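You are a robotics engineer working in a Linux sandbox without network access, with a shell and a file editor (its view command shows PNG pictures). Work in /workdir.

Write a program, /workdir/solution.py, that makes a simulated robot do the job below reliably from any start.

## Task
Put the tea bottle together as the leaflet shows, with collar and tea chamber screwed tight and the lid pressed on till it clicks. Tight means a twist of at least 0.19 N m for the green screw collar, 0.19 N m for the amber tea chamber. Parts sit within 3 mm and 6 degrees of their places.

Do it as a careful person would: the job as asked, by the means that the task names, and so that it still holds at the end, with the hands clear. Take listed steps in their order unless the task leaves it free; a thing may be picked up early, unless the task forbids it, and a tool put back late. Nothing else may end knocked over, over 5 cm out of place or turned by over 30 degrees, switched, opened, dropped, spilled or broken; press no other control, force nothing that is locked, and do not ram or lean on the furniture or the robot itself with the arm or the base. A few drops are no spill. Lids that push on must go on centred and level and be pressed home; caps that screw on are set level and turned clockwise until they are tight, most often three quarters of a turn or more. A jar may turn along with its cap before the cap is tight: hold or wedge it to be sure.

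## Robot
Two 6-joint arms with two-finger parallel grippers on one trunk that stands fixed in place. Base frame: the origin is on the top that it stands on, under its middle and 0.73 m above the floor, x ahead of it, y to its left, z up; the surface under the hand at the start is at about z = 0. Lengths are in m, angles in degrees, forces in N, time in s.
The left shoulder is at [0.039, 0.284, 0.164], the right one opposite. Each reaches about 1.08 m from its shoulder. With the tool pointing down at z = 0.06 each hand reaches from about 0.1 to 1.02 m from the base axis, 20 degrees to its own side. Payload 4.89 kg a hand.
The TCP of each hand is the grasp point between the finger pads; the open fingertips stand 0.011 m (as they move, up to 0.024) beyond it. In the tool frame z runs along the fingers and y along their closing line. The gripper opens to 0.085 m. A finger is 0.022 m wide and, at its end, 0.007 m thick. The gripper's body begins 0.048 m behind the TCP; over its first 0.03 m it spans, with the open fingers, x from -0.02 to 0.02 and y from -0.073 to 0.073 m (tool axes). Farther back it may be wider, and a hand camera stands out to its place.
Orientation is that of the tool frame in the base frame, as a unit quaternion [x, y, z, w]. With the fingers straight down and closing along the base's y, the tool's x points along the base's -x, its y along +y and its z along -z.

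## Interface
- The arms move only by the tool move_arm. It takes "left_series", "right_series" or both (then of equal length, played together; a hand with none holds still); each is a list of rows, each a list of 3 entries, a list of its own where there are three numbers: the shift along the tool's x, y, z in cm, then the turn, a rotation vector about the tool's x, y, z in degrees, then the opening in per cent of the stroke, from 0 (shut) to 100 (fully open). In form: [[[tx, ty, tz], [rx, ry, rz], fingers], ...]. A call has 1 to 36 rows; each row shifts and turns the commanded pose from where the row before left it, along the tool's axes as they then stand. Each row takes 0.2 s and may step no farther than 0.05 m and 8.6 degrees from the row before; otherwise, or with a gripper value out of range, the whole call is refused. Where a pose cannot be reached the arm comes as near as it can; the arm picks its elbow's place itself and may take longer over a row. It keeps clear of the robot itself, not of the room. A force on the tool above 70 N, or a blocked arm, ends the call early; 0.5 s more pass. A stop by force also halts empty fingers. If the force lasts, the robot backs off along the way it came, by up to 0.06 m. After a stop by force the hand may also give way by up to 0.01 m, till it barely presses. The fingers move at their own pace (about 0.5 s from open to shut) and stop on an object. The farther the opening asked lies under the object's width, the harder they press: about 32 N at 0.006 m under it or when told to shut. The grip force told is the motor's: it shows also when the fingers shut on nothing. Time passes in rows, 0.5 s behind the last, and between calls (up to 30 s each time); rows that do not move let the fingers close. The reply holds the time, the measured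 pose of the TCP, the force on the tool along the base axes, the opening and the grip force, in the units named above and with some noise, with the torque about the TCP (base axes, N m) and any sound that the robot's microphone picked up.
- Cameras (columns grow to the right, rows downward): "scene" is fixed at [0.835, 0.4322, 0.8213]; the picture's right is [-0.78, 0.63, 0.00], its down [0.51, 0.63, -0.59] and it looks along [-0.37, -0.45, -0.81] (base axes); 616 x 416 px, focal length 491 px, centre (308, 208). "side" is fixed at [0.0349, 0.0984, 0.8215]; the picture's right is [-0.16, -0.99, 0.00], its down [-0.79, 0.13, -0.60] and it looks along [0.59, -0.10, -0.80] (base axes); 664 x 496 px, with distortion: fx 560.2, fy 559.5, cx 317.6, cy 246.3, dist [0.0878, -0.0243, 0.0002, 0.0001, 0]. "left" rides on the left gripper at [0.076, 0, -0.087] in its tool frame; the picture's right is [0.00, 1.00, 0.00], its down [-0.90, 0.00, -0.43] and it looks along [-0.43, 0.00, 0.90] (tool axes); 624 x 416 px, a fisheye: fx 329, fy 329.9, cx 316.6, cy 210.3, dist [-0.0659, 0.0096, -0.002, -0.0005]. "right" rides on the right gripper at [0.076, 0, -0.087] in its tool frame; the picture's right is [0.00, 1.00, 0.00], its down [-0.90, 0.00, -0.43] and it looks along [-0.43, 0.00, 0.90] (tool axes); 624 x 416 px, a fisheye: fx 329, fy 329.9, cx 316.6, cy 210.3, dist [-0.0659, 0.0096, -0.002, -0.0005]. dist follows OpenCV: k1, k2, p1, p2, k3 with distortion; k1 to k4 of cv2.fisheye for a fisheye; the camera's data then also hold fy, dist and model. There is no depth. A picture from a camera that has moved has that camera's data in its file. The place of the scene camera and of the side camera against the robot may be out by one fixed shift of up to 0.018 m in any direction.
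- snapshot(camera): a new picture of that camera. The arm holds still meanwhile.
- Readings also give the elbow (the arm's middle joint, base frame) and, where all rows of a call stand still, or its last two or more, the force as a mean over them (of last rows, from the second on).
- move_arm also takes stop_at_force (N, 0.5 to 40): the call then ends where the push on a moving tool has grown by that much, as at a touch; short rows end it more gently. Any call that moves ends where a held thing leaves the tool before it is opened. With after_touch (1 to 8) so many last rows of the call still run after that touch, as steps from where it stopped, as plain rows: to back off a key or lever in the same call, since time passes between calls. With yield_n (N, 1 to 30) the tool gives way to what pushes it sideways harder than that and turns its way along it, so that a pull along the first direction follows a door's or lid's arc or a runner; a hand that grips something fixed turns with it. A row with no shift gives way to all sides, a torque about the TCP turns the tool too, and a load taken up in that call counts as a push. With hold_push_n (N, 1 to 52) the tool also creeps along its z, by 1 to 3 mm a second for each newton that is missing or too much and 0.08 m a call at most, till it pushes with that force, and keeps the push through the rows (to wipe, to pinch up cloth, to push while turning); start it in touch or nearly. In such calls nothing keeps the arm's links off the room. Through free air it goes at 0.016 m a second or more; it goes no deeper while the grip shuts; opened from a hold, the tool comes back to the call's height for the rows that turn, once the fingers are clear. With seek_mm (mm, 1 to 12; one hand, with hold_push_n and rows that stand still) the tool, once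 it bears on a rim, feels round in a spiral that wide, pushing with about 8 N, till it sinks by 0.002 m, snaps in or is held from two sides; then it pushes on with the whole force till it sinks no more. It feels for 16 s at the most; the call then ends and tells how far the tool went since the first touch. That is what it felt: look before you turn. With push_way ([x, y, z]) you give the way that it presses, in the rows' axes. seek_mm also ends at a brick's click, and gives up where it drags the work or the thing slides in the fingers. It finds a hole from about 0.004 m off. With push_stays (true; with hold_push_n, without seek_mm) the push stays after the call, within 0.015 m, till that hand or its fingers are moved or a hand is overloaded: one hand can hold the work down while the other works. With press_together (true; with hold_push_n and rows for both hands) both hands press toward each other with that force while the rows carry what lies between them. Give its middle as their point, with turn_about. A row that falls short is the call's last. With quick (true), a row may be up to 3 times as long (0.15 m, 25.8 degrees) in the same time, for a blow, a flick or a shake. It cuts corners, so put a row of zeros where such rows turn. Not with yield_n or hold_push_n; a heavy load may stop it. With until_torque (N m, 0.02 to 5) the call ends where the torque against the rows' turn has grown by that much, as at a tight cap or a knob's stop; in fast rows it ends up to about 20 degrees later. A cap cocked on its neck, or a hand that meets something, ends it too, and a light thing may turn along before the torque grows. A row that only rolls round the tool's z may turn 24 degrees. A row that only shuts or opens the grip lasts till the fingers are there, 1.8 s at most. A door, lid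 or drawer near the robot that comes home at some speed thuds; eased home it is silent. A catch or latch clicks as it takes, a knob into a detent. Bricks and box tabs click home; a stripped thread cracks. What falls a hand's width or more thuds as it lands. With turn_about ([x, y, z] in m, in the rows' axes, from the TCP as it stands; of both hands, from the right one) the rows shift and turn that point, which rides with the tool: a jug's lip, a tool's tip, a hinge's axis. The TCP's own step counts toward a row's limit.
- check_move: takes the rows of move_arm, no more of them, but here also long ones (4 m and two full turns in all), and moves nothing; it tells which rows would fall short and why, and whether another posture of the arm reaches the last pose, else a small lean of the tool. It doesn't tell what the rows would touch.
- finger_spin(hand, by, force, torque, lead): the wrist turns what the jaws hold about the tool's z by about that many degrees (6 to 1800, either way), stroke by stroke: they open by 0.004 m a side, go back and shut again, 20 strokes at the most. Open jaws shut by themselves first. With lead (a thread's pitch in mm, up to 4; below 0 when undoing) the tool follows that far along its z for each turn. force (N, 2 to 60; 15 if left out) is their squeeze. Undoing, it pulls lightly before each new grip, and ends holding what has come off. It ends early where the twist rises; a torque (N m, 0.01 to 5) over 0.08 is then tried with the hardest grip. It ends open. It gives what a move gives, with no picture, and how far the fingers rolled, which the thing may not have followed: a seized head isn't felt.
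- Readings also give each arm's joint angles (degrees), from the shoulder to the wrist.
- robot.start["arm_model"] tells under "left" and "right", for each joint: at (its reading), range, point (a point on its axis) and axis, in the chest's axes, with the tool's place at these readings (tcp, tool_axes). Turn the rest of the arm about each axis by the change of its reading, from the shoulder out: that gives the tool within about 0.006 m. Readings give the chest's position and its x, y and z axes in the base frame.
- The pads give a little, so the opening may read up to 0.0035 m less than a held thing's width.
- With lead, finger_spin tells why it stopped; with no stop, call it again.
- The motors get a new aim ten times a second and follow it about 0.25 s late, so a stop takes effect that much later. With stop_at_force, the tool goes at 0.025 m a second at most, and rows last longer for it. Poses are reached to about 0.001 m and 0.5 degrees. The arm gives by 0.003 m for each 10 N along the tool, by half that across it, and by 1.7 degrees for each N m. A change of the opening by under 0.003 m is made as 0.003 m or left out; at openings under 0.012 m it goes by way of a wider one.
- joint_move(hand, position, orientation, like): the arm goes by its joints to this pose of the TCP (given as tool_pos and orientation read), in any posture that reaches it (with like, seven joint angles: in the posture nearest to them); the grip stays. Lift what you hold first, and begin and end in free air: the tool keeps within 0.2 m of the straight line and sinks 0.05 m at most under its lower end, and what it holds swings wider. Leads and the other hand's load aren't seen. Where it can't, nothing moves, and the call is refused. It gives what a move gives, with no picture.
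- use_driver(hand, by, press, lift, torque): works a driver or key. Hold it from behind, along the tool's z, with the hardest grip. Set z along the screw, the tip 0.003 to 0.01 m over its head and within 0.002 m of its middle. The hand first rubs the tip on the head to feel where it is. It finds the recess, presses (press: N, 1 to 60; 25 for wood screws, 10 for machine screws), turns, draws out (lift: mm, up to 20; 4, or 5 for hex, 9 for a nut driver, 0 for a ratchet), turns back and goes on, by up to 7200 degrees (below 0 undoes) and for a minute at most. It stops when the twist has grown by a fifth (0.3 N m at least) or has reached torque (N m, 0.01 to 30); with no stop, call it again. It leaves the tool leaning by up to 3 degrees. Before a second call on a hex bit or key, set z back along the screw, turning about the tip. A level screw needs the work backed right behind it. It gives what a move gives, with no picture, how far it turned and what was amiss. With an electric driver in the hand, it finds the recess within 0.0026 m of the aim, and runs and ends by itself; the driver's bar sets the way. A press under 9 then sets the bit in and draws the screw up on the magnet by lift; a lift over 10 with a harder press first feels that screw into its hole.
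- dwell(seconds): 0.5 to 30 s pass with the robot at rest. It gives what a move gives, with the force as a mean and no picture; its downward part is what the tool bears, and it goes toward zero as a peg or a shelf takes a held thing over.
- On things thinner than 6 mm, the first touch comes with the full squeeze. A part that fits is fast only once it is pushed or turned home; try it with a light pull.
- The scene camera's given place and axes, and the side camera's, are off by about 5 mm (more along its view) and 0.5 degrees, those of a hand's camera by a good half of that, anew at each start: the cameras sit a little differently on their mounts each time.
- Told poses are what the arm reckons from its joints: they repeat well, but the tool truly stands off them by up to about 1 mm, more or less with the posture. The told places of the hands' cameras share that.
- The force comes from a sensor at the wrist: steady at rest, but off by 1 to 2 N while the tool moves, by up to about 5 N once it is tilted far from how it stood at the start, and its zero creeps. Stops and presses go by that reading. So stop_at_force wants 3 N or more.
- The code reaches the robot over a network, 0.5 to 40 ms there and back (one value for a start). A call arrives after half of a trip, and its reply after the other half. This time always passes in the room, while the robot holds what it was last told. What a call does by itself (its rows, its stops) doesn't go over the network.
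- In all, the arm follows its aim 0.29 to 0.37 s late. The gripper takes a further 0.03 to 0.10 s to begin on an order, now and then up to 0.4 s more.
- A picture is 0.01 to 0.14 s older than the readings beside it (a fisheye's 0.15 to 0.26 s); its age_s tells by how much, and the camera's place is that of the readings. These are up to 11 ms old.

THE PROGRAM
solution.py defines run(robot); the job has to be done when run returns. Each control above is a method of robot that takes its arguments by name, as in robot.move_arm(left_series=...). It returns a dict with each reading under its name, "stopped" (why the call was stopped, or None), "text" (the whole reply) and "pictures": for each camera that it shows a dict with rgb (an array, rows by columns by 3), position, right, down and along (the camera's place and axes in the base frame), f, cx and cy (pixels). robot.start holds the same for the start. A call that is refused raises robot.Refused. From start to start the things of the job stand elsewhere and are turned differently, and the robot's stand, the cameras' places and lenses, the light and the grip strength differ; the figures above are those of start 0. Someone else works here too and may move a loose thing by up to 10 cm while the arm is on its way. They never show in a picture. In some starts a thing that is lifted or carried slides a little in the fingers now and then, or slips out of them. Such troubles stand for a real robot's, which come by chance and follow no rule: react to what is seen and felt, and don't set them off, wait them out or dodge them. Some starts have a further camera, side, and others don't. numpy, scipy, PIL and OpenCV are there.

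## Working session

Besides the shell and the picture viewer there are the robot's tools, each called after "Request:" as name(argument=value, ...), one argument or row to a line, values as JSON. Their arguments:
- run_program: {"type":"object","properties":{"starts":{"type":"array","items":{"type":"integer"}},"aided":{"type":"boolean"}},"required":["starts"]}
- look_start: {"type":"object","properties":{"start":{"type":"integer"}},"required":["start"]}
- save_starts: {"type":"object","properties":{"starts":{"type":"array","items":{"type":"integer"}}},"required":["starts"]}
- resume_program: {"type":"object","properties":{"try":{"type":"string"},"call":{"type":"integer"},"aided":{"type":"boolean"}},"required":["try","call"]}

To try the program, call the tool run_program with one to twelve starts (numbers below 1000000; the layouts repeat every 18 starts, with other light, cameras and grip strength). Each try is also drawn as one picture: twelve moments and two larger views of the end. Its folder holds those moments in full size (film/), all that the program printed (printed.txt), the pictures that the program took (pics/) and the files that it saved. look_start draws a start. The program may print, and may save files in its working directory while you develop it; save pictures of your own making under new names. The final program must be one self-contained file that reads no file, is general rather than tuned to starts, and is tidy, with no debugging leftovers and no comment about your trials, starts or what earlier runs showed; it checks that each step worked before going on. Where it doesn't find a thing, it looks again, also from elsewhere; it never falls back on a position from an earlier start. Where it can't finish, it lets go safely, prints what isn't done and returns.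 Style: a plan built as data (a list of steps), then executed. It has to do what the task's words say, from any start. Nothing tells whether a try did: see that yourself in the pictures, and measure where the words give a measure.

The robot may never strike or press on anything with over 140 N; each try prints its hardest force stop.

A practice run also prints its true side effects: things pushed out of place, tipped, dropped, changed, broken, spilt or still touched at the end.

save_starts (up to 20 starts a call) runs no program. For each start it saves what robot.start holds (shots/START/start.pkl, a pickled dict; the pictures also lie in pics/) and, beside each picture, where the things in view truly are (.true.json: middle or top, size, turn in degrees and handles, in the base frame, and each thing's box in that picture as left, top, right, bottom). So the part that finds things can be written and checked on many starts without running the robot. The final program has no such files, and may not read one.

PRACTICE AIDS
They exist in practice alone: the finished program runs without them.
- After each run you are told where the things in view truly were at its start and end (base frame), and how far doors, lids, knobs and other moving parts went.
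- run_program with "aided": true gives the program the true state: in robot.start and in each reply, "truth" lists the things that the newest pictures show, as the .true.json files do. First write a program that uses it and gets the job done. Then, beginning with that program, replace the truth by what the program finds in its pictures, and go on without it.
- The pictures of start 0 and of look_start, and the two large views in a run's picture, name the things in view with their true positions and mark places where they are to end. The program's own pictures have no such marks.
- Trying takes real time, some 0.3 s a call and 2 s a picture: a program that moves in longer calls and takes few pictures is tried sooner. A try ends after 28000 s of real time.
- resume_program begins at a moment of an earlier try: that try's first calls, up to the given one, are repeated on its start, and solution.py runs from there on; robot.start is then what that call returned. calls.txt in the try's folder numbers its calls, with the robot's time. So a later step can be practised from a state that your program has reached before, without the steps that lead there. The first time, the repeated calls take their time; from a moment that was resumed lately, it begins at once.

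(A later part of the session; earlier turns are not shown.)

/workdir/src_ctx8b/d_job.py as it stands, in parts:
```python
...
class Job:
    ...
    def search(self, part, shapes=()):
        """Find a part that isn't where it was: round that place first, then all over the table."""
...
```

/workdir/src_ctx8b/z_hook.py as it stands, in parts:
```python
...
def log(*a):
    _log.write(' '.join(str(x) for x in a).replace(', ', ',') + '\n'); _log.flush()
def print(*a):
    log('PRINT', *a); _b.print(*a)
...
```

```bash
cd /workdir; ls runs | tr '\n' ' ' | fold -w 200; echo; cat rr.sh; cat src/x9.py; cat src/z_hook.py; cat rs.py; cat dev/ed.py
```

```text
002_start0 002_start3 003_start0 003_start3 004_start0 005_start0 006_start0 007_start0 007_start1 007_start2 008_start0 008_start1 009_start6 010_start6 011_start6 012_start6 013_start6 014_start6 01
5_start3 016_start3 017_start0 018_start100 018_start101 018_start102 018_start103 018_start104 018_start105 018_start106 018_start107 019_start0 019_start3 020_start3 021_start0 021_start3 022_start0
 022_start3 023_start3 024_start0 025_start0 025_start3 026_start0 026_start3 027_start1 027_start3 027_start7 028_start2 028_start3 028_start4 028_start5 028_start7 028_start8 029_start4 030_start4 0
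31_start4 032_start4 033_start0 033_start3 034_start200 034_start201 034_start202 034_start203 034_start204 034_start205 034_start206 034_start207 034_start208 034_start209 034_start210 034_start211 0
35_start300 035_start301 035_start302 035_start303 035_start304 035_start305 035_start306 035_start307 035_start308 035_start309 035_start310 035_start311 036_start400 036_start401 036_start402 036_st
art403 036_start404 036_start405 036_start406 036_start407 036_start408 036_start409 036_start410 036_start411 037_start400 037_start403 037_start404 037_start405 038_start400 038_start401 038_start40
3 038_start404 039_start403 040_start403 041_start400 041_start402 042_start400 042_start402 042_start403 042_start405 043_start1008 043_start1009 043_start1010 043_start1011 043_start1012 043_start10
13 043_start1014 043_start1015 043_start1016 043_start1017 044_start500 044_start501 044_start502 044_start503 044_start504 044_start505 
for d in runs/$1*; do echo $d; grep -h 'RESULT\|PRINT\|Error\|^-- hand_over\|^-- set_down\|~ leaflet\|> search' $d/log.txt | grep -v 'test drop' | sed -E 's/RESULT |PRINT |     > |     //; s/search ([a-z]+) \[.*\] tilt/search \1 t/; s/ +/ /g' | cut -c1-100 | uniq | tr '\n' ';'; echo; done

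_line_up, _dropped = Job.line_up, {}
def line_up(self):
    part, hand = self.load.part, self.hand
    if not _dropped:
        _dropped['rng'] = rng = np.random.default_rng(int(abs(self.homes[LID].xy).sum() * 1e7))
        _dropped['want'] = [PARTS[1:][i] for i in rng.choice(7, 4, replace=False)]
    rng = _dropped['rng']
    if part in _dropped['want'] and _dropped.get(part, 0) < 2:
        xy = hand.pos[:2] + (self.axis - hand.pos[:2]) * rng.uniform(0, 0.45)
        hand.rise(0.25); hand.move([*xy, 0.25]); z = rng.uniform(0.12, 0.24) if np.linalg.norm(xy - self.axis) > 0.15 else 0.25
        hand.move([*xy, z], None, rng.uniform(5, 25))
        hand.grip(self.load.grip.clear if part is not RING else 0.06); hand.shift(0.03 * UP); hand.read(self.robot.dwell(seconds=2)); hand.shift(0.01 * UP)
        t = SPY.T(part.name); log('RESULT dropped', part.name, t['centre'], t['tilt'])
        _dropped[part] = _dropped.get(part, 0) + (2 if t['tilt'] > 5 or part is RING else 1)
        hand.dropped = True
        raise Trouble('test drop')
    return _line_up(self)
Job.line_up = line_up


# ======== development harness ========
RESUME = None
import pickle as _pk, builtins as _b, traceback as _tb, time as _time
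np.set_printoptions(precision=4, suppress=True, linewidth=200)
_log = open('log.txt', 'w')
def log(*a):
    _log.write(' '.join(str(x) for x in a).replace(', ', ',') + '\n'); _log.flush()
def print(*a):
    log('PRINT', *a); _b.print(*a)
ARM0 = {'left': {'at': [23.65, 15.11, 0.0, 73.91, 89.03, 90.0, 23.65], 'range': [[-170.0, 170.0], [-95.0, 112.0], [0.0, 0.0], [2.0, 164.0], [-66.0, 273.0], [-170.0, 170.0], [-175.0, 175.0]], 'point': [[0.06, 0.42, 0.0], [0.0046, 0.2936, 0.0], [0.0046, 0.2936, 0.0], [0.1587, 0.3691, 0.4103], [0.5177, 0.2119, 0.417], [0.4667, 0.0956, 0.417], [0.5584, 0.0554, 0.3171]], 'axis': [[0.0, 0.0, -1.0], [0.4012, 0.916, 0.0], [0.0, 0.0, 0.0], [0.4012, 0.916, 0.0], [-0.4012, -0.916, 0.0], [0.916, -0.4012, 0.0003], [-0.0002, 0.0001, 1.0]], 'tcp': [0.5584, 0.0554, 0.175], 'tool_axes': [[-1.0, 0.0001, -0.0002], [0.0001, 1.0, -0.0001], [0.0002, -0.0001, -1.0]]}, 'right': {'at': [-11.96, -6.85, 0.0, 95.12, 88.33, 90.14, -11.99], 'range': [[-170.0, 170.0], [-95.0, 112.0], [0.0, 0.0], [2.0, 164.0], [-66.0, 273.0], [-170.0, 170.0], [-175.0, 175.0]], 'point': [[0.06, -0.42, 0.0], [0.0886, -0.285, 0.0], [0.0886, -0.285, 0.0], [0.0119, -0.4026, 0.422], [0.3952, -0.4839, 0.4339], [0.4215, -0.3596, 0.4339], [0.5194, -0.3806, 0.334]], 'axis': [[0.0, 0.0, 1.0], [0.2073, 0.9783, 0.0], [0.0, 0.0, 0.0], [0.2073, 0.9783, 0.0], [-0.2073, -0.9783, 0.0], [-0.9783, 0.2073, -0.0011], [0.0006, -0.0026, -1.0]], 'tcp': [0.5195, -0.381, 0.1919], 'tool_axes': [[-1.0, -0.0005, -0.0006], [-0.0005, 1.0, -0.0026], [0.0006, -0.0026, -1.0]]}}
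class Spy:
    def __init__(s, robot):
        s.r = robot; s.start = dict({'arm_model': ARM0}, **robot.start); s.Refused = robot.Refused; s.truth = {}; s.shots = []; s.last = robot.start; s.n = 0; s.tag = ''
        s.note(robot.start)
    def note(s, rep):
        if 'left_tool_pos' in rep: s.last = rep
        for t in rep.get('truth') or []:
            n = t['name'].split()[-1] if 'tray' not in t['name'] else t['name'].split()[0]
            if 'tilt' not in t: continue
            o = s.truth.get(n)
            if o and (np.abs(np.subtract(o['centre'], t['centre'])).max() > (0.0005 if n in ('leaflet', 'grey', 'cream') else 0.0015) or abs(o['tilt'] - t['tilt']) > 1):
                log('     ~', n, t['centre'], 'tilt', t['tilt'], 'yaw', t['yaw']); s.shown = True
                s.truth[n] = t
            elif o: o['now'] = t
            else: s.truth[n] = t
            s.truth[n]['now'] = {k: v for k, v in t.items() if k != 'now'}
        return rep
    def T(s, n): return s.truth[n]['now']
    def move_arm(s, **k):
        rep = s.r.move_arm(**k); s.n += 1
        h = 'left' if 'left_series' in k else 'right'; rows = k[h + '_series']
        R = Rotation.from_quat(rep[h + '_orientation']).as_matrix()
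        extra = ' '.join(l for l in rep['text'].split('\n') if not l.startswith(('left_', 'right_', 'clock', 'chest', 'left joints', 'right joints')))
        extra = extra.replace("the force on the tool changed by as much as was asked; the commanded pose now lies on the row's line, as far along as the tool got", 'TOUCH').replace('; the commanded pose is now the measured one', '').replace('stopped in row ', 'r').replace(' (left hand)', '').replace(' (right hand)', '')
        opts = ' '.join('%s=%s' % (a.replace('stop_at_force', 'saf').replace('hold_push_n', 'push').replace('until_torque', 'ut'), v) for a, v in k.items() if 'series' not in a)
        log('#%d t%.0f %s n%d %s| %.1f %.1f %.1f h%.0f l%.1f F%s T%.2f c%.1f w%.1f g%.1f %s' % (s.n, rep['clock'], h[0].upper(), len(rows), opts, *(1000 * np.array(rep[h + '_tool_pos'])),
            (np.degrees(np.arctan2(R[1, 1], R[0, 1])) + 90) % 360, np.degrees(np.arccos(min(1, -R[2, 2]))), rep[h + '_contact_force'], rep[h + '_torque'][2], rows[-1][2] * .85, 1000 * rep[h + '_grip_width'], rep[h + '_grasp_force'], extra[:300]))
        return s.note(rep)
    def check_move(s, **k):
        s.n += 1; return s.r.check_move(**k)
    def dwell(s, **k):
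        s.n += 1; rep = s.r.dwell(**k)
        if 'heard' in rep['text'] or 'left the' in rep['text']: log('#%d dwell' % s.n, [l for l in rep['text'].split('\n') if 'heard' in l or 'left the' in l])
        return s.note(rep)
    def snapshot(s, camera):
        rep = s.note(s.r.snapshot(camera=camera)); s.n += 1
        pic = dict(rep['pictures'][camera]); pic['cam'] = camera; pic['tag'] = s.tag; pic['n'] = s.n
        pic['truth'] = {n: t['now'] for n, t in s.truth.items()}
        pic['seen'] = [t['name'].split()[-1] for t in rep.get('truth') or []]
        if camera in ('left', 'right'):
            pic['tool'] = (np.array(s.last[camera + '_tool_pos']), Rotation.from_quat(s.last[camera + '_orientation']).as_matrix()); pic['width'] = s.last[camera + '_grip_width']
        pic['png'] = cv2.imencode('.png', pic.pop('rgb'))[1]
        s.shots.append(pic); log('#%d snap %s [%d] %s' % (s.n, camera, len(s.shots) - 1, s.tag))
        return rep
SPY = None
def _err(part, pose):
    t = SPY.truth.get(getattr(part, 'name', '')) if SPY else None
    if pose is None: return 'None'
    s = '%s tilt %.1f sc %.2f' % (np.round(pose.middle * 1000, 1), pose.tilt, pose.score)
    if t: s += ' ERR %s ttilt %s' % (np.round((pose.middle - t['now']['centre']) * 1000, 1), t['now']['tilt'])
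    return s
def _wrap(name, after=None, head=False):
    f = getattr(Job, name, None)
    if f is None: return
    def g(self, *a, **k):
        global JOB
        JOB = self
        label = name + ' ' + ' '.join(getattr(x, 'name', x) for x in a if isinstance(x, (Part, str)))
        if head: log('=====' if head == 1 else '--', label); SPY.tag = label
        r = f(self, *a, **k)
        if after: log('     >', label, after(self, a, r))
        return r
    g.__name__ = name
    setattr(Job, name, g)
if 'Job' in globals():
    _wrap('survey', lambda j, a, r: ''.join('\n       %s %s' % (p.name, _err(p, q)) for p, q in j.poses.items()), 1)
    _wrap('calibrate', lambda j, a, r: '%s body %s' % (np.round(j.hand.mount * 1000, 1), _err(BODY, j.poses[BODY])), 1)
    for _n in ('put', 'screw', 'press', 'ease_down', 'straighten'): _wrap(_n, None, 1)
    for _n in ('fetch', 'hand_over', 'take', 'lower', 'set_down', 'stand_up', 'let_go', 'coax_ring'): _wrap(_n, None, 2)
    _wrap('line_up', lambda j, a, r: np.round(r * 1000, 1), 2)
    _wrap('search', lambda j, a, r: _err(a[0], j.poses[a[0]]), 2)
    _wrap('spot', lambda j, a, r: _err(a[1], r))
    _wrap('measure_load', lambda j, a, r: j.load.part.name + ' ' + _err(j.load.part, r))
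    _wrap('spot_bottle', lambda j, a, r: '%s %s' % (None if r is None else round(r * 1000, 1), _err(BODY, j.poses[BODY])))
    _wrap('inspect', lambda j, a, r: '%s | %.1f %.1f' % (_err(a[0], j.poses[a[0]]), r[0] * 1000, r[1] * 1000), 2)
    _wrap('knob_offset', lambda j, a, r: '%.1f true %s' % (np.linalg.norm(r) * 1000, SPY.T('disc')['tilt'] if 'disc' in SPY.truth else '?'))
    _wrap('regrip', lambda j, a, r: '%s want %.1f' % (r, a[1] * 1000))
    _wrap('choose', lambda j, a, r: '%s h%.0f p%.0f room %.1f at %s' % (j.hand.side, r.heading, r.pitch, r.room * 1000, np.round(r.place * 1000)))
_states = []
def _state(j):
    return dict(poses={p.name: (q.middle.tolist(), q.axis.tolist()) for p, q in j.poses.items()}, fitted=[p.name for p in j.fitted], mounts=[h.mount.tolist() for h in j.hands], hand=j.hand.side,
                driven=[p.name for p in j.driven], opening=[h.opening for h in j.hands], homes={p.name: q.middle.tolist() for p, q in j.homes.items()}, lost=[p.name for p in j.lost], placed=[p.name for p in j.placed])
if 'perform' in globals():
    _perform = perform
    def perform(job, step):
        if RESUME and not _states:
            P = {p.name: p for p in PARTS}
            job.poses = {P[n]: Pose(np.array(a), np.array(b)) for n, (a, b) in RESUME['poses'].items()}
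            for n in RESUME['fitted'][1:]: job.poses[P[n]] = None; job.fit(P[n])
            for h, m, o in zip(job.hands, RESUME['mounts'], RESUME['opening']): h.mount = np.array(m); h.opening = o
            job.hand = job.hands[RESUME['hand'] == 'right']; job.driven = {P[n] for n in RESUME['driven']}
            job.homes = {P[n]: Pose(np.array(a)) for n, a in RESUME['homes'].items()}; job.lost = {P[n] for n in RESUME['lost']}; job.placed = {P[n] for n in RESUME['placed']}
            _p = job.poses; job.poses = job.homes; job.note_places(); job.poses = _p
            SPY.n = RESUME['n']
        _states.append(dict(_state(job), title=step.title, n=SPY.n)); _pk.dump(_states, open('states.pkl', 'wb'))
        return _perform(job, step)
    if RESUME:
        _i = [s.title for s in PLAN].index(RESUME['title']); PLAN = PLAN[_i:_i + RESUME['count']]
_run = run
if len(__import__('os').sched_getaffinity(0)) > 0: cv2.setNumThreads(1)
def run(robot):
    global SPY
    SPY = spy = Spy(robot); t0 = _time.process_time()
    try: _run(spy)
    except Exception:
        log(_tb.format_exc()); _b.print('EXC', _tb.format_exc()[-300:])
    finally:
        log('cpu %.0f' % (_time.process_time() - t0))
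        _pk.dump(spy.shots, open('shots.pkl', 'wb'))
# rs.py RUN title-part count: build a resuming solution
import sys,pickle,subprocess
subprocess.run('./b.sh a_head.py b_see.py c_hand.py d_job.py '+__import__('os').environ.get('X',''),shell=True,cwd='/workdir')
st=[s for s in pickle.load(open(f'/workdir/runs/{sys.argv[1]}/states.pkl','rb')) if sys.argv[2] in s['title']][int(sys.argv[4]) if len(sys.argv)>4 else 0]
st['count']=int(sys.argv[3]) if len(sys.argv)>3 else 99
s=open('/workdir/solution.py').read().replace('RESUME = None','RESUME = '+repr(st)); open('/workdir/solution.py','w').write(s); print(st['title'],'call',st['n'])
calls=[l.split() for l in open(f'/workdir/runs/{sys.argv[1]}/calls.txt')]
print('resume at',max(int(c[0]) for c in calls if c[0].isdigit() and int(c[0])<=st['n'] and c[-1] in('dwell','move_arm')))
class F:
    def __init__(s,p): s.p='/workdir/src/'+p; s.s=open(s.p).read()
    def rep(s,a,b,all=False):
        assert s.s.count(a)>=1,a
        assert all or s.s.count(a)==1,('many',a)
        s.s=s.s.replace(a,b); open(s.p,'w').write(s.s); return s
    def span(s,a,b,new):
        i=s.s.index(a); j=s.s.index(b,i+1) if b else len(s.s)
        s.s=s.s[:i]+new+s.s[j:]; open(s.p,'w').write(s.s); return s
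```

```bash
cd /workdir; cp good_043.py solution.py; for d in runs/018* runs/034* runs/035* runs/043*; do n=$(cat $d/printed.txt 2>/dev/null | grep -v 'put together' | cut -c1-110 | tr '\n' ';'); [ -n "$n" ] && echo "$d $n"; done; echo; sh rr.sh 044 | cut -c1-1800
```

```text
runs/034_start201 slide the sleeve onto the body: a part slipped out of the fingers;slide the sleeve onto the body: a part slipped out of the fingers;
runs/034_start205 lay the disc in the collar: a part slipped out of the fingers;
runs/035_start300 drop disc: the fingers met something on their way down to the disc;
runs/035_start305 EXC ^^^^^^^^^^;  File "solution.py", line 899, in <lambda>;    for hand in hands or sorted(self.hands, key=lambda hand: np.linalg.norm(hand.base - grasps[0].place[:2])):;                                                                                        ~~~~~~^^^;IndexError: list index out of range;;
runs/035_start306 drop disc: a part slipped out of the fingers;
runs/035_start307 drop basket: a part slipped out of the fingers;
runs/035_start309 drop basket: a part slipped out of the fingers;

runs/044_start500
dropped basket [0.452,-0.185,0.025] 85;search basket t 85.4 sc 0.43 ERR [0.4 1.5 1.3] ttilt 85;-- hand_over ;dropped ring [0.538,-0.087,0.002] 0;search ring t 0.3 sc 0.66 ERR [-0.1 1.3 0.2] ttilt 0;dropped collar [0.563,0.16,0.028] 0;search collar t 0.9 sc 0.56 ERR [-0.9 -2. 0.9] ttilt 0;dropped collar [0.536,0.255,0.033] 90;search collar t 90.1 sc 0.55 ERR [-1. -1.6 0.1] ttilt 90;-- hand_over ;dropped lid [0.477,0.234,0.015] 0;search lid t 0.4 sc 0.61 ERR [-0.6 -1.4 0.9] ttilt 0;dropped lid [0.482,0.188,0.015] 0;search lid t 0.5 sc 0.61 ERR [-0.9 -1.2 0.2] ttilt 0;the bottle is put together;
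runs/044_start501
dropped ring [0.505,-0.199,0.009] 180;search ring t 0.0 sc 0.68 ERR [-0.3 0.8 -0.1] ttilt 180;dropped collar [0.509,0.259,0.033] 106;set the collar on the body: the collar is nowhere to be seen;search collar t 105.2 sc 0.44 ERR [0.3 0.1 0.7] ttilt 106;-- hand_over ;set the collar on the body: the collar doesn't go onto the bottle;-- set_down ;set the collar on the body: the collar is nowhere to be seen;search collar t 0.9 sc 0.39 ERR [-0.6 0.2 0. ] ttilt 0;dropped disc [0.502,0.136,0.027] 18;search disc t 20.3 sc 0.44 ERR [-0.4 0.3 -0.4] ttilt 18;lay the disc in the collar: the fingers met something on their way down to the disc;search chamber t 88.8 sc 0.45 ERR [ 0.4 -0.4 -0.3] ttilt 90;-- hand_over ;dropped lid [0.451,0.223,0.015] 0;search lid t 0.9 sc 0.63 ERR [ 0.5 -0.2 0.7] ttilt 0;dropped lid [0.453,0.205,0.015] 0;search lid t 0.5 sc 0.63 ERR [ 0.2 -0.1 0.6] ttilt 0;the bottle is put together;
runs/044_start502
calibrate the left camera: the left camera's views of the body don't agree;dropped ring [0.146,0.085,0.002] 180;search ring t 1.1 sc 0.62 ERR [ 1. -1.6 -0.2] ttilt 180;lay the ring on the basket: the ring doesn't show in the fingers;-- set_down ;search ring t 0.0 sc 0.61 ERR [ 0.4 -1.2 -0.4] ttilt 180;lay the ring on the basket: the ring doesn't show in the fingers;-- set_down ;search ring t 0.0 sc 0.59 ERR [ 0.3 -1.2 -0.3] ttilt 180;dropped collar [0.067,-0.094,0.021] 179;search collar t 178.4 sc 0.44 ERR [-0.4 -0.8 1.3] ttilt 179;-- hand_over ;dropped disc [0.153,-0.146,0.022] 0;search disc t 1.2 sc 0.47 ERR [-0.8 -0.2 -0.6] ttilt 0;dropped disc [0.157,-0.041,0.011] 115;search disc t 113.9 sc 0.35 ERR [-1. 0.1 0.9] ttilt 115;lay the disc in the collar: the fingers met something on their way down to the disc;lay the disc in the collar: the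 fingers missed the disc;not done: lay the disc in the collar; set the chamber on the collar; screw the chamber tight; see th;
runs/044_start503
dropped sleeve [0.211,0.227,0.034] 0;search sleeve t 0.4 sc 0.61 ERR [-0.1 2. 1.4] ttilt 0;dropped sleeve [0.184,0.203,0.035] 90;search sleeve t 89.7 sc 0.55 ERR [0.5 2. 0.5] ttilt 90;-- set_down ;search sleeve t 89.6 sc 0.62 ERR [0.2 1.7 0.8] ttilt 90;-- set_down ;search sleeve t 89.7 sc 0.59 ERR [0.5 1.9 0.9] ttilt 90;-- set_down ;search sleeve t 0.4 sc 0.61 ERR [0.6 1.6 1.2] ttilt 180;search ring t 32.3 sc 0.65 ERR [1.4 2.4 1.1] ttilt 32;lay the ring on the basket: the ring doesn't come off its post;lay the ring on the basket: the ring doesn't show in the fingers;-- set_down ;search ring t 34.3 sc 0.64 ERR [-2.1 3.8 2.2] ttilt 32;dropped collar [0.148,-0.118,0.116] 22;search collar t 179.3 sc 0.50 ERR [-55.1 79.3 -94.7] ttilt 22;-- hand_over ;dropped chamber [0.224,-0.146,0.037] 0;search chamber t 0.1 sc 0.46 ERR [ 0.2 -1.3 0.8] ttilt 0;dropped chamber [0.179,-0.197,0.033] 90;search chamber t 89.2 sc 0.48 ERR [-0.1 -1.7 0.1] ttilt 90;-- hand_over ;set the lid on the chamber: a part slipped out of the fingers;search lid t 179.1 sc 0.60 ERR [-0.2 -1. -0.1] ttilt 180;-- hand_over ;dropped lid [0.276,0.014,0.008] 0;search lid t 0.7 sc 0.58 ERR [0.9 2.2 0.4] ttilt 0;set the lid on the chamber: a part slipped out of the fingers;set the lid on the chamber: the lid isn't on the bottle;search lid t 91.6 sc 0.45 ERR [1.7 1.5 2.6] ttilt 90;set the lid on the chamber: the left hand was stopped on its way;set the lid on the chamber: the lid isn't on the bottle;search lid t 88.7 sc 0.54 ERR [ 0.7 2.3 -3.7] ttilt 90;-- hand_over ;dropped lid [0.256,-0.047,0.008] 0;search lid t 1.0 sc 0.61 ERR [ 0.1 -1. -0.2] ttilt 0;the bottle is put together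;
runs/044_start504
calibrate the right camera: the right camera's views of the body don't agree;dropped sleeve [0.467,-0.157,0.034] 0;slide the sleeve onto the body: the sleeve is nowhere to be seen;not done: slide the sleeve onto the body; hang the basket in the body; lay the ring on the basket; p;
runs/044_start505
dropped sleeve [0.454,-0.296,0.035] 90;search sleeve t 90.0 sc 0.59 ERR [0.8 1.3 0.2] ttilt 90;-- set_down ;search sleeve t 8.6 sc 0.62 ERR [0.7 0.9 0.6] ttilt 171;dropped collar [0.454,-0.145,0.026] 90;search collar t 90.1 sc 0.54 ERR [1. 0.6 0.1] ttilt 90;-- hand_over ;dropped disc [0.56,0.167,0.022] 0;search disc t 6.2 sc 0.47 ERR [-2.8 0.5 -2. ] ttilt 0;dropped disc [0.523,0.135,0.018] 115;search disc t 112.6 sc 0.43 ERR [-2. -0.3 0.3] ttilt 115;-- hand_over ;lay the disc in the collar: the disc doesn't go onto the bottle;-- set_down ;search disc t 3.9 sc 0.48 ERR [-0.9 0.8 0.7] ttilt 0;dropped chamber [0.351,-0.14,0.03] 0;search chamber t 0.4 sc 0.41 ERR [ 0.9 1. -0.8] ttilt 0;dropped chamber [0.474,-0.278,0.033] 90;search chamber t 89.9 sc 0.48 ERR [0.8 1.1 0.2] ttilt 90;-- hand_over ;the bottle is put together;
```

```bash
cd /workdir; for s in 501 505; do echo == $s; awk '/^-- hand_over/{c++} {if((c==1&&'$s'==501)||(c==2&&'$s'==505)) print}' runs/044_start$s/log.txt | head -60 | cut -c1-150; done
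```

```text
== 501
-- hand_over 
#467 t889 L n8 | 514.7 261.9 330.0 h192 l0.3 F[0.2,-0.1,-1.0] T0.02 c43.0 w50.5 g34.2 
     ~ collar [0.508,0.261,0.312] tilt 105 yaw -83.0
#468 t893 L n16 | 439.7 -0.1 450.2 h290 l0.2 F[0.1,-0.4,-0.4] T0.02 c43.0 w50.5 g34.1 
     ~ collar [0.442,-0.006,0.433] tilt 105 yaw 15.0
#469 t895 L n7 | 440.0 0.4 450.1 h290 l30.9 F[-0.1,0.6,-0.5] T0.08 c43.0 w50.5 g33.9 
     ~ collar [0.445,-0.013,0.438] tilt 75 yaw 23.0
#471 snap left [94] hand_over 
     > measure_load  collar [445.6 -13.5 439.4] tilt 75.3 sc 0.50 ERR [0.6 0.5 1.4] ttilt 75
#472 t898 R n6 | 514.0 -204.8 453.1 h200 l0.5 F[1.2,0.7,-0.8] T-0.01 c64.0 w64.2 g0.1 
#473 t902 R n13 | 475.6 -96.4 463.0 h201 l75.3 F[1.2,0.6,0.7] T0.16 c64.0 w64.2 g0.0 
#474 t903 R n4 | 461.4 -59.0 452.1 h201 l75.3 F[1.0,0.6,0.8] T0.13 c64.0 w64.2 g0.1 
#475 t905 R n8 saf=6.0| 448.3 -22.1 441.7 h201 l75.3 F[1.2,1.3,0.1] T0.18 c64.0 w64.2 g0.0 
#476 t907 R n3 | 448.4 -22.5 441.4 h201 l75.1 F[2.1,0.3,0.5] T-0.09 c43.0 w50.5 g34.5 
#477 t908 L n3 | 440.0 0.5 450.3 h290 l30.8 F[0.2,0.3,-0.2] T0.06 c66.0 w66.5 g0.1 
#478 t910 L n4 | 425.6 38.9 518.5 h290 l30.8 F[0.1,0.3,-0.5] T0.06 c66.0 w66.5 g0.0 
#479 t910 L n1 | 425.7 38.8 518.3 h290 l31.1 F[0.2,0.3,-0.3] T0.06 c66.0 w66.5 g0.1 
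#480 t915 L n18 | 470.1 291.2 350.6 h181 l0.5 F[0.0,-0.9,0.1] T0.03 c66.0 w66.5 g0.0 
#481 t918 R n13 | 439.9 0.5 361.1 h200 l0.2 F[0.7,-0.2,-0.2] T0.01 c43.0 w50.5 g34.5 
     ~ collar [0.44,0.0,0.35] tilt 1 yaw 35.0
#483 snap right [95] hand_over 
     > measure_load  collar [437.7   0.1 354.8] tilt 1.1 sc 0.44 ERR [-2.3  0.1  4.8] ttilt 1
-- line_up 
#484 t921 R n6 | 560.1 -6.3 329.0 h208 l0.9 F[-0.4,1.5,-0.2] T0.00 c43.0 w50.5 g34.3 
     ~ collar [0.56,-0.007,0.318] tilt 1 yaw 43.0
#485 t923 R n6 | 560.9 -5.6 185.4 h208 l0.8 F[1.0,1.5,0.1] T0.02 c43.0 w50.5 g34.2 
     ~ collar [0.56,-0.006,0.175] tilt 0 yaw 43.0
#487 snap right [96] line_up 
     > measure_load  collar [558.7  -5.9 179.4] tilt 0.4 sc 0.45 ERR [-1.3  0.1  4.4] ttilt 0
     > spot_bottle  0.4 [504.6 -34.5  62.5] tilt 0.0 sc 0.54 ERR [-0.4  0.5 -0.5] ttilt 0
#488 t925 R n1 | 559.6 -5.6 185.5 h208 l1.2 F[0.9,1.2,0.0] T0.00 c43.0 w50.5 g33.8 
#490 snap right [97] line_up 
     > measure_load  collar [557.1  -5.8 179.3] tilt 0.3 sc 0.46 ERR [-1.9  0.2  4.3] ttilt 1
     > spot_bottle  0.4 [504.6 -34.1  62.5] tilt 0.0 sc 0.53 ERR [-0.4  0.9 -0.5] ttilt 0
#491 t928 R n4 | 507.2 -33.9 185.7 h208 l1.2 F[0.7,1.0,-0.5] T0.00 c43.0 w50.5 g33.7 
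     ~ collar [0.506,-0.034,0.175] tilt 1 yaw 43.0
#492 t928 R n1 | 506.8 -34.7 169.9 h208 l1.2 F[0.6,0.2,0.1] T0.00 c43.0 w50.5 g34.3 
     ~ collar [0.506,-0.035,0.159] tilt 1 yaw 43.0
#493 t930 R n3 | 506.7 -34.1 170.0 h208 l1.2 F[0.6,0.9,-0.6] T0.01 c43.0 w50.5 g34.4 
#494 t931 R n3 | 506.9 -34.2 169.7 h208 l1.2 F[0.2,1.4,0.3] T0.01 c43.0 w50.5 g34.2 
     > line_up  [ 2.5  0.1 27.1]
-- lower collar
#495 t933 R n15 saf=4.0| 507.3 -33.5 153.0 h208 l1.4 F[0.5,1.3,1.1] T0.00 c43.0 w50.5 g34.3 r9: TOUCH
     ~ body [0.508,-0.034,0.063] tilt 1 yaw 67.0
     ~ sleeve [0.508,-0.034,0.038] tilt 1 yaw 56.0
     ~ basket [0.507,-0.034,0.107] tilt 1 yaw 97.0
     ~ collar [0.506,-0.034,0.142] tilt 1 yaw 43.0
#496 t934 R n1 | 506.9 -33.8 162.9 h208 l1.0 F[0.6,0.8,0.2] T0.00 c43.0 w50.5 g34.3 
     ~ basket [0.509,-0.033,0.107] tilt 0 yaw 97.0
     ~ ring [0.509,-0.032,0.129] tilt 180 yaw 60.0
     ~ collar [0.506,-0.034,0.152] tilt 1 yaw 43.0
-- line_up 
#497 t935 R n1 | 506.7 -33.9 185.0 h207 l0.9 F[0.6,0.9,-0.5] T0.00 c43.0 w50.5 g34.0 
     ~ collar [0.506,-0.034,0.175] tilt 2 yaw 43.0
#498 t937 R n4 | 560.3 -5.4 185.4 h208 l1.3 F[-0.1,0.5,-0.3] T-0.01 c43.0 w50.5 g34.2 
     ~ collar [0.56,-0.006,0.175] tilt 1 yaw 43.0
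#499 t937 R n1 | 559.6 -6.3 185.2 h208 l0.6 F[0.4,1.0,-0.7] T0.00 c43.0 w50.5 g34.4 
#501 snap right [98] line_up 
     > measure_load  collar [557.   -7.3 179.6] tilt 2.2 sc 0.46 ERR [-2.  -0.3  4.6] ttilt 2
     > spot_bottle  4.2 [508.4 -32.6  62.5] tilt 0.0 sc 0.53 ERR [-0.6  0.4 -0.5] ttilt 0
== 505
-- hand_over 
#532 t865 L n9 | 510.6 137.9 329.4 h162 l10.3 F[-1.0,-0.4,-1.1] T-0.05 c30.0 w36.5 g21.0 
     ~ disc [0.523,0.135,0.308] tilt 115 yaw 52.0
#533 t868 L n9 | 440.1 0.5 449.9 h110 l10.1 F[-0.1,-0.7,-0.3] T-0.01 c30.0 w36.5 g20.2 
     ~ disc [0.446,-0.011,0.428] tilt 114 yaw 0.0
#534 t870 L n7 | 440.1 -0.0 450.4 h110 l25.8 F[1.6,0.3,0.3] T-0.09 c30.0 w36.5 g20.5 
     ~ disc [0.449,-0.021,0.44] tilt 79 yaw 35.0
#536 snap left [89] hand_over 
     > measure_load  disc [449.1 -25.8 435.7] tilt 79.6 sc 0.52 ERR [ 0.1 -4.8 -4.3] ttilt 79
#537 t873 R n5 | 526.5 -235.0 436.3 h200 l0.2 F[0.5,-0.4,-0.8] T0.00 c30.0 w29.6 g0.0 
#538 t876 R n13 | 485.2 -125.0 455.1 h200 l79.3 F[1.7,-2.1,-0.6] T0.13 c30.0 w29.6 g0.1 
#539 t877 R n4 | 471.1 -88.0 448.0 h199 l79.7 F[2.3,-2.6,-0.4] T0.21 c30.0 w29.6 g0.1 
#540 t880 R n9 saf=6.0| 459.1 -50.8 441.1 h199 l79.7 F[3.0,-2.4,-0.6] T0.30 c30.0 w29.6 g0.2 
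#541 t881 R n3 | 459.2 -51.0 441.4 h199 l79.9 F[3.0,-3.0,0.9] T0.26 c0.0 w12.0 g35.1 
     ~ disc [0.449,-0.021,0.437] tilt 88 yaw 26.0
#542 t883 L n3 | 440.2 0.1 449.8 h110 l25.8 F[1.4,-0.1,0.6] T-0.07 c52.0 w52.4 g0.1 
     ~ disc [0.449,-0.021,0.436] tilt 84 yaw 30.0
#543 t884 L n4 | 428.4 32.9 521.8 h110 l25.8 F[1.2,0.1,-0.1] T-0.06 c52.0 w52.4 g0.1 
#544 t885 L n1 | 428.4 32.7 521.7 h110 l25.8 F[1.2,0.0,-0.1] T-0.05 c52.0 w52.4 g0.0 
#545 t889 L n13 | 469.0 289.9 350.0 h181 l0.1 F[-0.2,-0.4,0.1] T0.04 c52.0 w52.4 g0.1 
#546 t892 R n13 | 440.4 0.8 359.7 h200 l0.2 F[0.6,-0.2,-0.4] T0.01 c0.0 w12.0 g34.7 
     ~ disc [0.441,0.001,0.327] tilt 6 yaw 66.0
#548 snap right [90] hand_over 
     > measure_load  disc [446.6   4.4 315.7] tilt 15.3 sc 0.43 ERR [  5.6   3.4 -10.3] ttilt 6
-- line_up 
#549 t895 R n7 | 582.4 -71.3 330.5 h202 l15.5 F[0.3,-0.4,0.0] T0.04 c0.0 w12.0 g34.7 
     ~ disc [0.591,-0.068,0.299] tilt 12 yaw 68.0
#550 t897 R n5 | 582.7 -69.9 230.0 h201 l15.1 F[0.3,-0.5,0.2] T0.05 c0.0 w12.0 g34.4 
     ~ disc [0.591,-0.066,0.198] tilt 12 yaw 68.0
#552 snap right [91] line_up 
     > measure_load  disc [598.5 -62.  189.6] tilt 0.2 sc 0.42 ERR [ 7.5  4.  -8.4] ttilt 12
     > spot_bottle  1.9 [545.1 -83.1  62.5] tilt 0.0 sc 0.56 ERR [ 0.1  0.9 -0.5] ttilt 0
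#553 t899 R n1 | 584.8 -68.7 229.8 h202 l15.4 F[-0.1,-1.2,-0.2] T0.06 c0.0 w12.0 g34.8 
     ~ disc [0.593,-0.065,0.198] tilt 12 yaw 68.0
#555 snap right [92] line_up 
     > measure_load  disc [600.9 -60.7 189.5] tilt 0.5 sc 0.41 ERR [ 7.9  4.3 -8.5] ttilt 12
     > spot_bottle  0.1 [545.  -83.1  62.5] tilt 0.0 sc 0.57 ERR [-0.   0.9 -0.5] ttilt 0
#556 t901 R n4 | 529.1 -91.2 230.0 h202 l15.3 F[0.4,-0.3,-0.4] T0.03 c0.0 w12.0 g34.7 
     ~ disc [0.538,-0.087,0.198] tilt 12 yaw 68.0
#557 t902 R n1 | 529.3 -91.0 215.1 h202 l15.6 F[0.3,-0.7,0.3] T0.06 c0.0 w12.0 g34.8 
     ~ disc [0.538,-0.087,0.183] tilt 12 yaw 68.0
#558 t904 R n3 | 529.1 -91.0 215.6 h202 l15.5 F[0.1,-0.7,0.0] T0.06 c0.0 w12.0 g34.9 
     > line_up  [-16.3  -8.   55.2]
-- lower disc
#559 t905 R n14 saf=4.0| 529.4 -90.9 204.2 h202 l15.5 F[0.5,-0.6,0.2] T0.06 c0.0 w11.6 g34.6 r5: TOUCH
     ~ disc [0.537,-0.088,0.173] tilt 7 yaw 67.0
#560 t906 R n1 | 529.0 -91.6 214.2 h202 l15.5 F[-0.1,-0.7,-0.8] T0.02 c0.0 w11.6 g34.4 
     ~ disc [0.537,-0.088,0.182] tilt 7 yaw 67.0
-- line_up 
#561 t907 R n1 | 528.8 -91.4 230.9 h202 l15.2 F[0.2,-1.0,-1.0] T0.05 c0.0 w11.6 g35.0 
     ~ disc [0.536,-0.088,0.199] tilt 7 yaw 67.0
#562 t908 R n4 | 584.9 -68.9 230.0 h202 l15.6 F[-0.2,-1.0,0.2] T0.05 c0.0 w11.6 g34.4 
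     ~ disc [0.593,-0.066,0.198] tilt 8 yaw 67.0
#563 t909 R n1 | 584.8 -68.9 229.8 h202 l15.2 F[0.0,-0.7,-0.4] T0.05 c0.0 w11.6 g34.6 
#565 snap right [93] line_up 
     > measure_load  disc [600.4 -61.5 189.5] tilt 0.6 sc 0.44 ERR [ 7.4  4.5 -8.5] ttilt 7
     > spot_bottle  0.2 [545.  -83.3  62.5] tilt 0.0 sc 0.55 ERR [ 0.   0.7 -0.5] ttilt 0
#566 t911 R n1 | 584.7 -68.6 230.7 h202 l15.2 F[0.3,-0.8,-0.2] T0.05 c0.0 w11.6 g34.8 
#568 snap right [94] line_up 
     > measure_load  disc [600.5 -61.4 190.3] tilt 0.6 sc 0.44 ERR [ 7.5  4.6 -8.7] ttilt 7
```

```bash
cd /workdir; for d in runs/04[0-4]*; do awk -v d=$d '/^-- hand_over/{c=1;n=0} /measure_load/{if(c){n++; if(n<=3) print d, n, $0; else c=0}}' $d/log.txt; done | sed -E 's/ +/ /g; s/runs\///; s/> measure_load//' | cut -c1-140
```

```text
041_start400 1  lid [381.1 -16.9 419.2] tilt 80.2 sc 0.54 ERR [1.1 0.1 0.2] ttilt 80
041_start402 1  basket [378.6 6.3 405.5] tilt 78.0 sc 0.43 ERR [-1.4 -0.7 1.5] ttilt 78
041_start402 2  basket [382.6 -0.5 373.9] tilt 0.4 sc 0.56 ERR [1.6 0.5 0.9] ttilt 1
041_start402 3  basket [382.4 -0.6 423.8] tilt 0.4 sc 0.58 ERR [1.4 0.4 0.8] ttilt 1
042_start400 1  basket [443.4 9.6 395. ] tilt 81.2 sc 0.48 ERR [-2.6 -0.4 -0. ] ttilt 81
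042_start400 2  basket [446.4 -1. 373.1] tilt 0.9 sc 0.62 ERR [ 1.4 -1. 0.1] ttilt 1
042_start400 3  basket [446.3 -0.4 422.9] tilt 1.0 sc 0.61 ERR [ 1.3 -0.4 -0.1] ttilt 0
042_start402 1  chamber [508.2 -12.1 412.9] tilt 77.5 sc 0.46 ERR [ 1.2 0.9 -0.1] ttilt 78
042_start402 2  chamber [506.3 -0.3 400.4] tilt 0.8 sc 0.50 ERR [-1.7 -0.3 1.4] ttilt 1
042_start402 3  chamber [506.3 -0. 450.4] tilt 0.8 sc 0.49 ERR [-1.7 -0. 1.4] ttilt 1
042_start402 1  collar [507.5 -18.9 420.2] tilt 78.9 sc 0.44 ERR [ 0.5 3.1 -0.8] ttilt 81
042_start402 2  disc [537.8 156.7 67.6] tilt 111.1 sc 0.58 ERR [ 0.8 1.7 -0.4] ttilt 114
042_start402 1  disc [508. -28.8 415.4] tilt 80.4 sc 0.52 ERR [ 1. 2.2 -0.6] ttilt 83
042_start402 2  disc [507.8 0.7 392.4] tilt 1.1 sc 0.59 ERR [-0.2 0.7 -1.6] ttilt 1
042_start402 3  disc [508. 0.4 441.8] tilt 1.1 sc 0.59 ERR [ 0. 0.4 -2.2] ttilt 1
042_start403 1  lid [328.7 17.7 412.5] tilt 78.6 sc 0.48 ERR [-1.3 3.7 -0.5] ttilt 72
042_start403 2  lid [336.4 -87. 58. ] tilt 0.1 sc 0.60 ERR [-0.6 0. 0. ] ttilt 0
042_start403 3  chamber [392. 212.9 77.7] tilt 90.1 sc 0.38 ERR [ 1. -0.1 1.7] ttilt 90
042_start403 1  chamber [330.2 -6.8 410.7] tilt 80.3 sc 0.43 ERR [0.2 0.2 1.7] ttilt 80
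042_start403 2  chamber [329. 0.1 399.2] tilt 0.6 sc 0.55 ERR [-1. 0.1 1.2] ttilt 1
042_start403 3  chamber [328.8 -0.1 449.2] tilt 0.3 sc 0.55 ERR [-1.2 -0.1 1.2] ttilt 0
042_start403 1  collar [328.7 19.1 418. ] tilt 80.1 sc 0.59 ERR [-1.3 -0.9 -0. ] ttilt 80
042_start403 2  collar [330.5 -0.3 413.4] tilt 3.6 sc 0.33 ERR [-0.5 -0.3 2.4] ttilt 1
042_start403 3  collar [330.3 -0.1 462.4] tilt 3.7 sc 0.31 ERR [-0.7 -0.1 1.4] ttilt 1
042_start403 1  basket [330.2 -8.5 402.9] tilt 80.7 sc 0.48 ERR [ 0.2 -1.5 -1.1] ttilt 78
042_start403 2  basket [327.1 0.4 371.6] tilt 0.9 sc 0.57 ERR [-1.9 0.4 1.6] ttilt 1
042_start403 3  basket [326.9 0.5 421.4] tilt 0.9 sc 0.57 ERR [-2.1 0.5 2.4] ttilt 1
042_start405 1  basket [ 212.6 -228.1 75.2] tilt 85.4 sc 0.56 ERR [ 0.6 -0.1 0.2] ttilt 85
042_start405 1  basket [329.8 5.2 407.2] tilt 80.3 sc 0.25 ERR [-0.2 -0.8 2.2] ttilt 75
042_start405 2  basket [330.5 0.5 375. ] tilt 1.2 sc 0.37 ERR [ 0.5 -2.5 1. ] ttilt 6
042_start405 3  basket [330.2 0.6 424.9] tilt 1.2 sc 0.36 ERR [ 0.2 -2.4 0.9] ttilt 6
044_start500 1  basket [443. 9.3 434.1] tilt 75.5 sc 0.52 ERR [-0. 0.3 0.1] ttilt 75
044_start500 2  basket [439. -1.6 312.8] tilt 0.8 sc 0.59 ERR [-0. -1.6 0.8] ttilt 0
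044_start500 3  basket [544. -22.1 176.9] tilt 0.3 sc 0.55 ERR [-0. -2.1 0.9] ttilt 1
044_start500 1  collar [443.2 -11. 437.8] tilt 75.1 sc 0.53 ERR [-1.8 -1. 0.8] ttilt 75
044_start500 2  collar [442.1 1.8 350.6] tilt 0.6 sc 0.50 ERR [0.1 0.8 1.6] ttilt 1
044_start500 3  collar [542.7 41.8 179.3] tilt 0.2 sc 0.52 ERR [0.7 0.8 1.3] ttilt 1
044_start501 1  collar [445.6 -13.5 439.4] tilt 75.3 sc 0.50 ERR [0.6 0.5 1.4] ttilt 75
044_start501 2  collar [437.7 0.1 354.8] tilt 1.1 sc 0.44 ERR [-2.3 0.1 4.8] ttilt 1
044_start501 3  collar [558.7 -5.9 179.4] tilt 0.4 sc 0.45 ERR [-1.3 0.1 4.4] ttilt 0
044_start501 1  chamber [443.5 -7.2 438.9] tilt 74.5 sc 0.49 ERR [ 0.5 -0.2 0.9] ttilt 74
044_start501 2  chamber [438.7 1. 338.8] tilt 0.4 sc 0.36 ERR [-1.3 -0. 2.8] ttilt 0
044_start501 3  chamber [561.9 -2. 220.8] tilt 0.1 sc 0.36 ERR [-1.1 -0. 2.8] ttilt 0
044_start502 1  collar [335.8 20.5 450.5] tilt 75.3 sc 0.53 ERR [-1.2 -0.5 0.5] ttilt 76
044_start502 2  collar [331.3 -0.7 352.9] tilt 4.4 sc 0.31 ERR [-1.7 0.3 2.9] ttilt 1
044_start502 3  collar [205.1 -41.7 178.8] tilt 0.2 sc 0.29 ERR [-0.9 0.3 2.8] ttilt 5
044_start503 1  collar [336.1 17.2 452.2] tilt 72.8 sc 0.51 ERR [-0.9 -4.8 -1.8] ttilt 72
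044_start503 2  collar [330.6 0.3 354.8] tilt 0.3 sc 0.41 ERR [0.6 1.3 0.8] ttilt 1
044_start503 3  collar [227.7 -11.3 179. ] tilt 0.2 sc 0.43 ERR [0.7 0.7 1. ] ttilt 0
044_start503 1  chamber [331.6 5.3 437.9] tilt 75.4 sc 0.58 ERR [-0.4 -1.7 0.9] ttilt 75
044_start503 2  chamber [329.3 0.4 340.2] tilt 0.4 sc 0.48 ERR [1.3 1.4 1.2] ttilt 0
044_start503 3  chamber [229.8 -12. 220.8] tilt 0.2 sc 0.46 ERR [0.8 1. 0.8] ttilt 0
044_start503 1  lid [335.6 13.4 453.7] tilt 75.2 sc 0.52 ERR [-0.4 -2.6 -0.3] ttilt 74
044_start503 2  lid [330. 1.9 346.3] tilt 0.8 sc 0.61 ERR [1. 0.9 1.3] ttilt 1
044_start503 3  lid [231.8 28.9 76.2] tilt 87.4 sc 0.30 ERR [ 1.8 -0.1 -0.8] ttilt 90
044_start503 1  lid [332. -5.2 443. ] tilt 75.2 sc 0.33 ERR [-1. 4.8 -1. ] ttilt 78
044_start503 2  lid [329.4 -0.9 348.8] tilt 0.7 sc 0.43 ERR [ 0.4 -1.9 0.8] ttilt 3
044_start503 3  lid [228.4 88.5 224.1] tilt 0.2 sc 0.63 ERR [ 0.4 -0.5 1.1] ttilt 0
044_start505 1  collar [445. 11.5 439.3] tilt 75.2 sc 0.52 ERR [0. 0.5 1.3] ttilt 75
044_start505 2  collar [440.2 -0.8 350.8] tilt 1.0 sc 0.54 ERR [-0.8 0.2 0.8] ttilt 0
044_start505 3  collar [ 593.1 -116.6 179. ] tilt 0.1 sc 0.52 ERR [-0.9 -0.6 1. ] ttilt 1
044_start505 1  disc [449.1 -25.8 435.7] tilt 79.6 sc 0.52 ERR [ 0.1 -4.8 -4.3] ttilt 79
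044_start505 2  disc [446.6 4.4 315.7] tilt 15.3 sc 0.43 ERR [ 5.6 3.4 -10.3] ttilt 6
044_start505 3  disc [598.5 -62. 189.6] tilt 0.2 sc 0.42 ERR [ 7.5 4. -8.4] ttilt 12
044_start505 1  chamber [443.9 8.6 438.4] tilt 75.5 sc 0.44 ERR [-0.1 0.6 1.4] ttilt 75
044_start505 2  chamber [439.2 -0.3 338.6] tilt 0.5 sc 0.48 ERR [-0.8 -0.3 1.6] ttilt 0
044_start505 3  chamber [ 594. -119. 220.6] tilt 0.4 sc 0.55 ERR [-1. 0. 1.6] ttilt 0awk: fatal: cannot open file `runs/043_start1008/log.txt' for reading: No such file or directory
awk: fatal: cannot open file `runs/043_start1009/log.txt' for reading: No such file or directory
awk: fatal: cannot open file `runs/043_start1010/log.txt' for reading: No such file or directory
awk: fatal: cannot open file `runs/043_start1011/log.txt' for reading: No such file or directory
awk: fatal: cannot open file `runs/043_start1012/log.txt' for reading: No such file or directory
awk: fatal: cannot open file `runs/043_start1013/log.txt' for reading: No such file or directory
awk: fatal: cannot open file `runs/043_start1014/log.txt' for reading: No such file or directory
awk: fatal: cannot open file `runs/043_start1015/log.txt' for reading: No such file or directory
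awk: fatal: cannot open file `runs/043_start1016/log.txt' for reading: No such file or directory
awk: fatal: cannot open file `runs/043_start1017/log.txt' for reading: No such file or directory
```

```bash
cd /workdir; python3 - <<'E'
import glob,re,collections
import numpy as np
S=collections.defaultdict(list)
for f in sorted(glob.glob('runs/03[4-9]*/log.txt')+glob.glob('runs/04*/log.txt')):
    for l in open(f):
        m=re.search(r'> inspect (\w+) \[.*?\] tilt ([\d.]+) sc ([\d.]+) ERR \[(.*?)\] ttilt (\d+) \| (\S+) (\S+)',l)
        if m:
            e=np.linalg.norm([float(x) for x in m[4].split()])
            S[m[1]].append((float(m[3]),round(e,1),float(m[2]),int(m[5]),m[6],m[7],f[5:17]))
for k,v in S.items():
    v.sort()
    print(k,len(v),'good lowest',[x[0] for x in v if x[1]<8][:10]); print('   bad',[x for x in v if x[1]>=8][:10])
E
```

```text
sleeve 37 good lowest [0.37, 0.38, 0.42, 0.42, 0.42, 0.42, 0.43, 0.44, 0.44, 0.44]
   bad [(0.39, np.float64(73.4), 0.0, 179, '0.2', '0.9', '034_start201')]
basket 37 good lowest [0.49, 0.49, 0.5, 0.5, 0.5, 0.5, 0.52, 0.52, 0.53, 0.53]
   bad []
ring 74 good lowest [0.49, 0.5, 0.5, 0.51, 0.51, 0.52, 0.53, 0.53, 0.53, 0.53]
   bad []
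collar 72 good lowest [0.52, 0.53, 0.53, 0.54, 0.54, 0.54, 0.55, 0.55, 0.55, 0.55]
   bad []
disc 75 good lowest [0.35, 0.35, 0.35, 0.36, 0.37, 0.37, 0.38, 0.38, 0.39, 0.39]
   bad [(0.31, np.float64(169.7), 5.1, 115, '3.0', '16.6', '044_start502'), (0.32, np.float64(169.1), 6.1, 115, '2.8', '16.5', '044_start502'), (0.32, np.float64(169.3), 6.5, 115, '2.9', '16.8', '044_start502'), (0.33, np.float64(8.5), 29.5, 59, '3.0', '3.2', '037_start404'), (0.33, np.float64(168.9), 6.4, 115, '2.7', '16.3', '044_start502'), (0.35, np.float64(167.5), 5.5, 115, '3.0', '15.3', '044_start502'), (0.37, np.float64(163.3), 13.9, 115, '2.2', '10.7', '044_start502')]
chamber 62 good lowest [0.43, 0.43, 0.43, 0.43, 0.44, 0.45, 0.45, 0.45, 0.46, 0.46]
   bad []
lid 60 good lowest [0.57, 0.58, 0.58, 0.58, 0.59, 0.59, 0.59, 0.6, 0.6, 0.6]
   bad []
```

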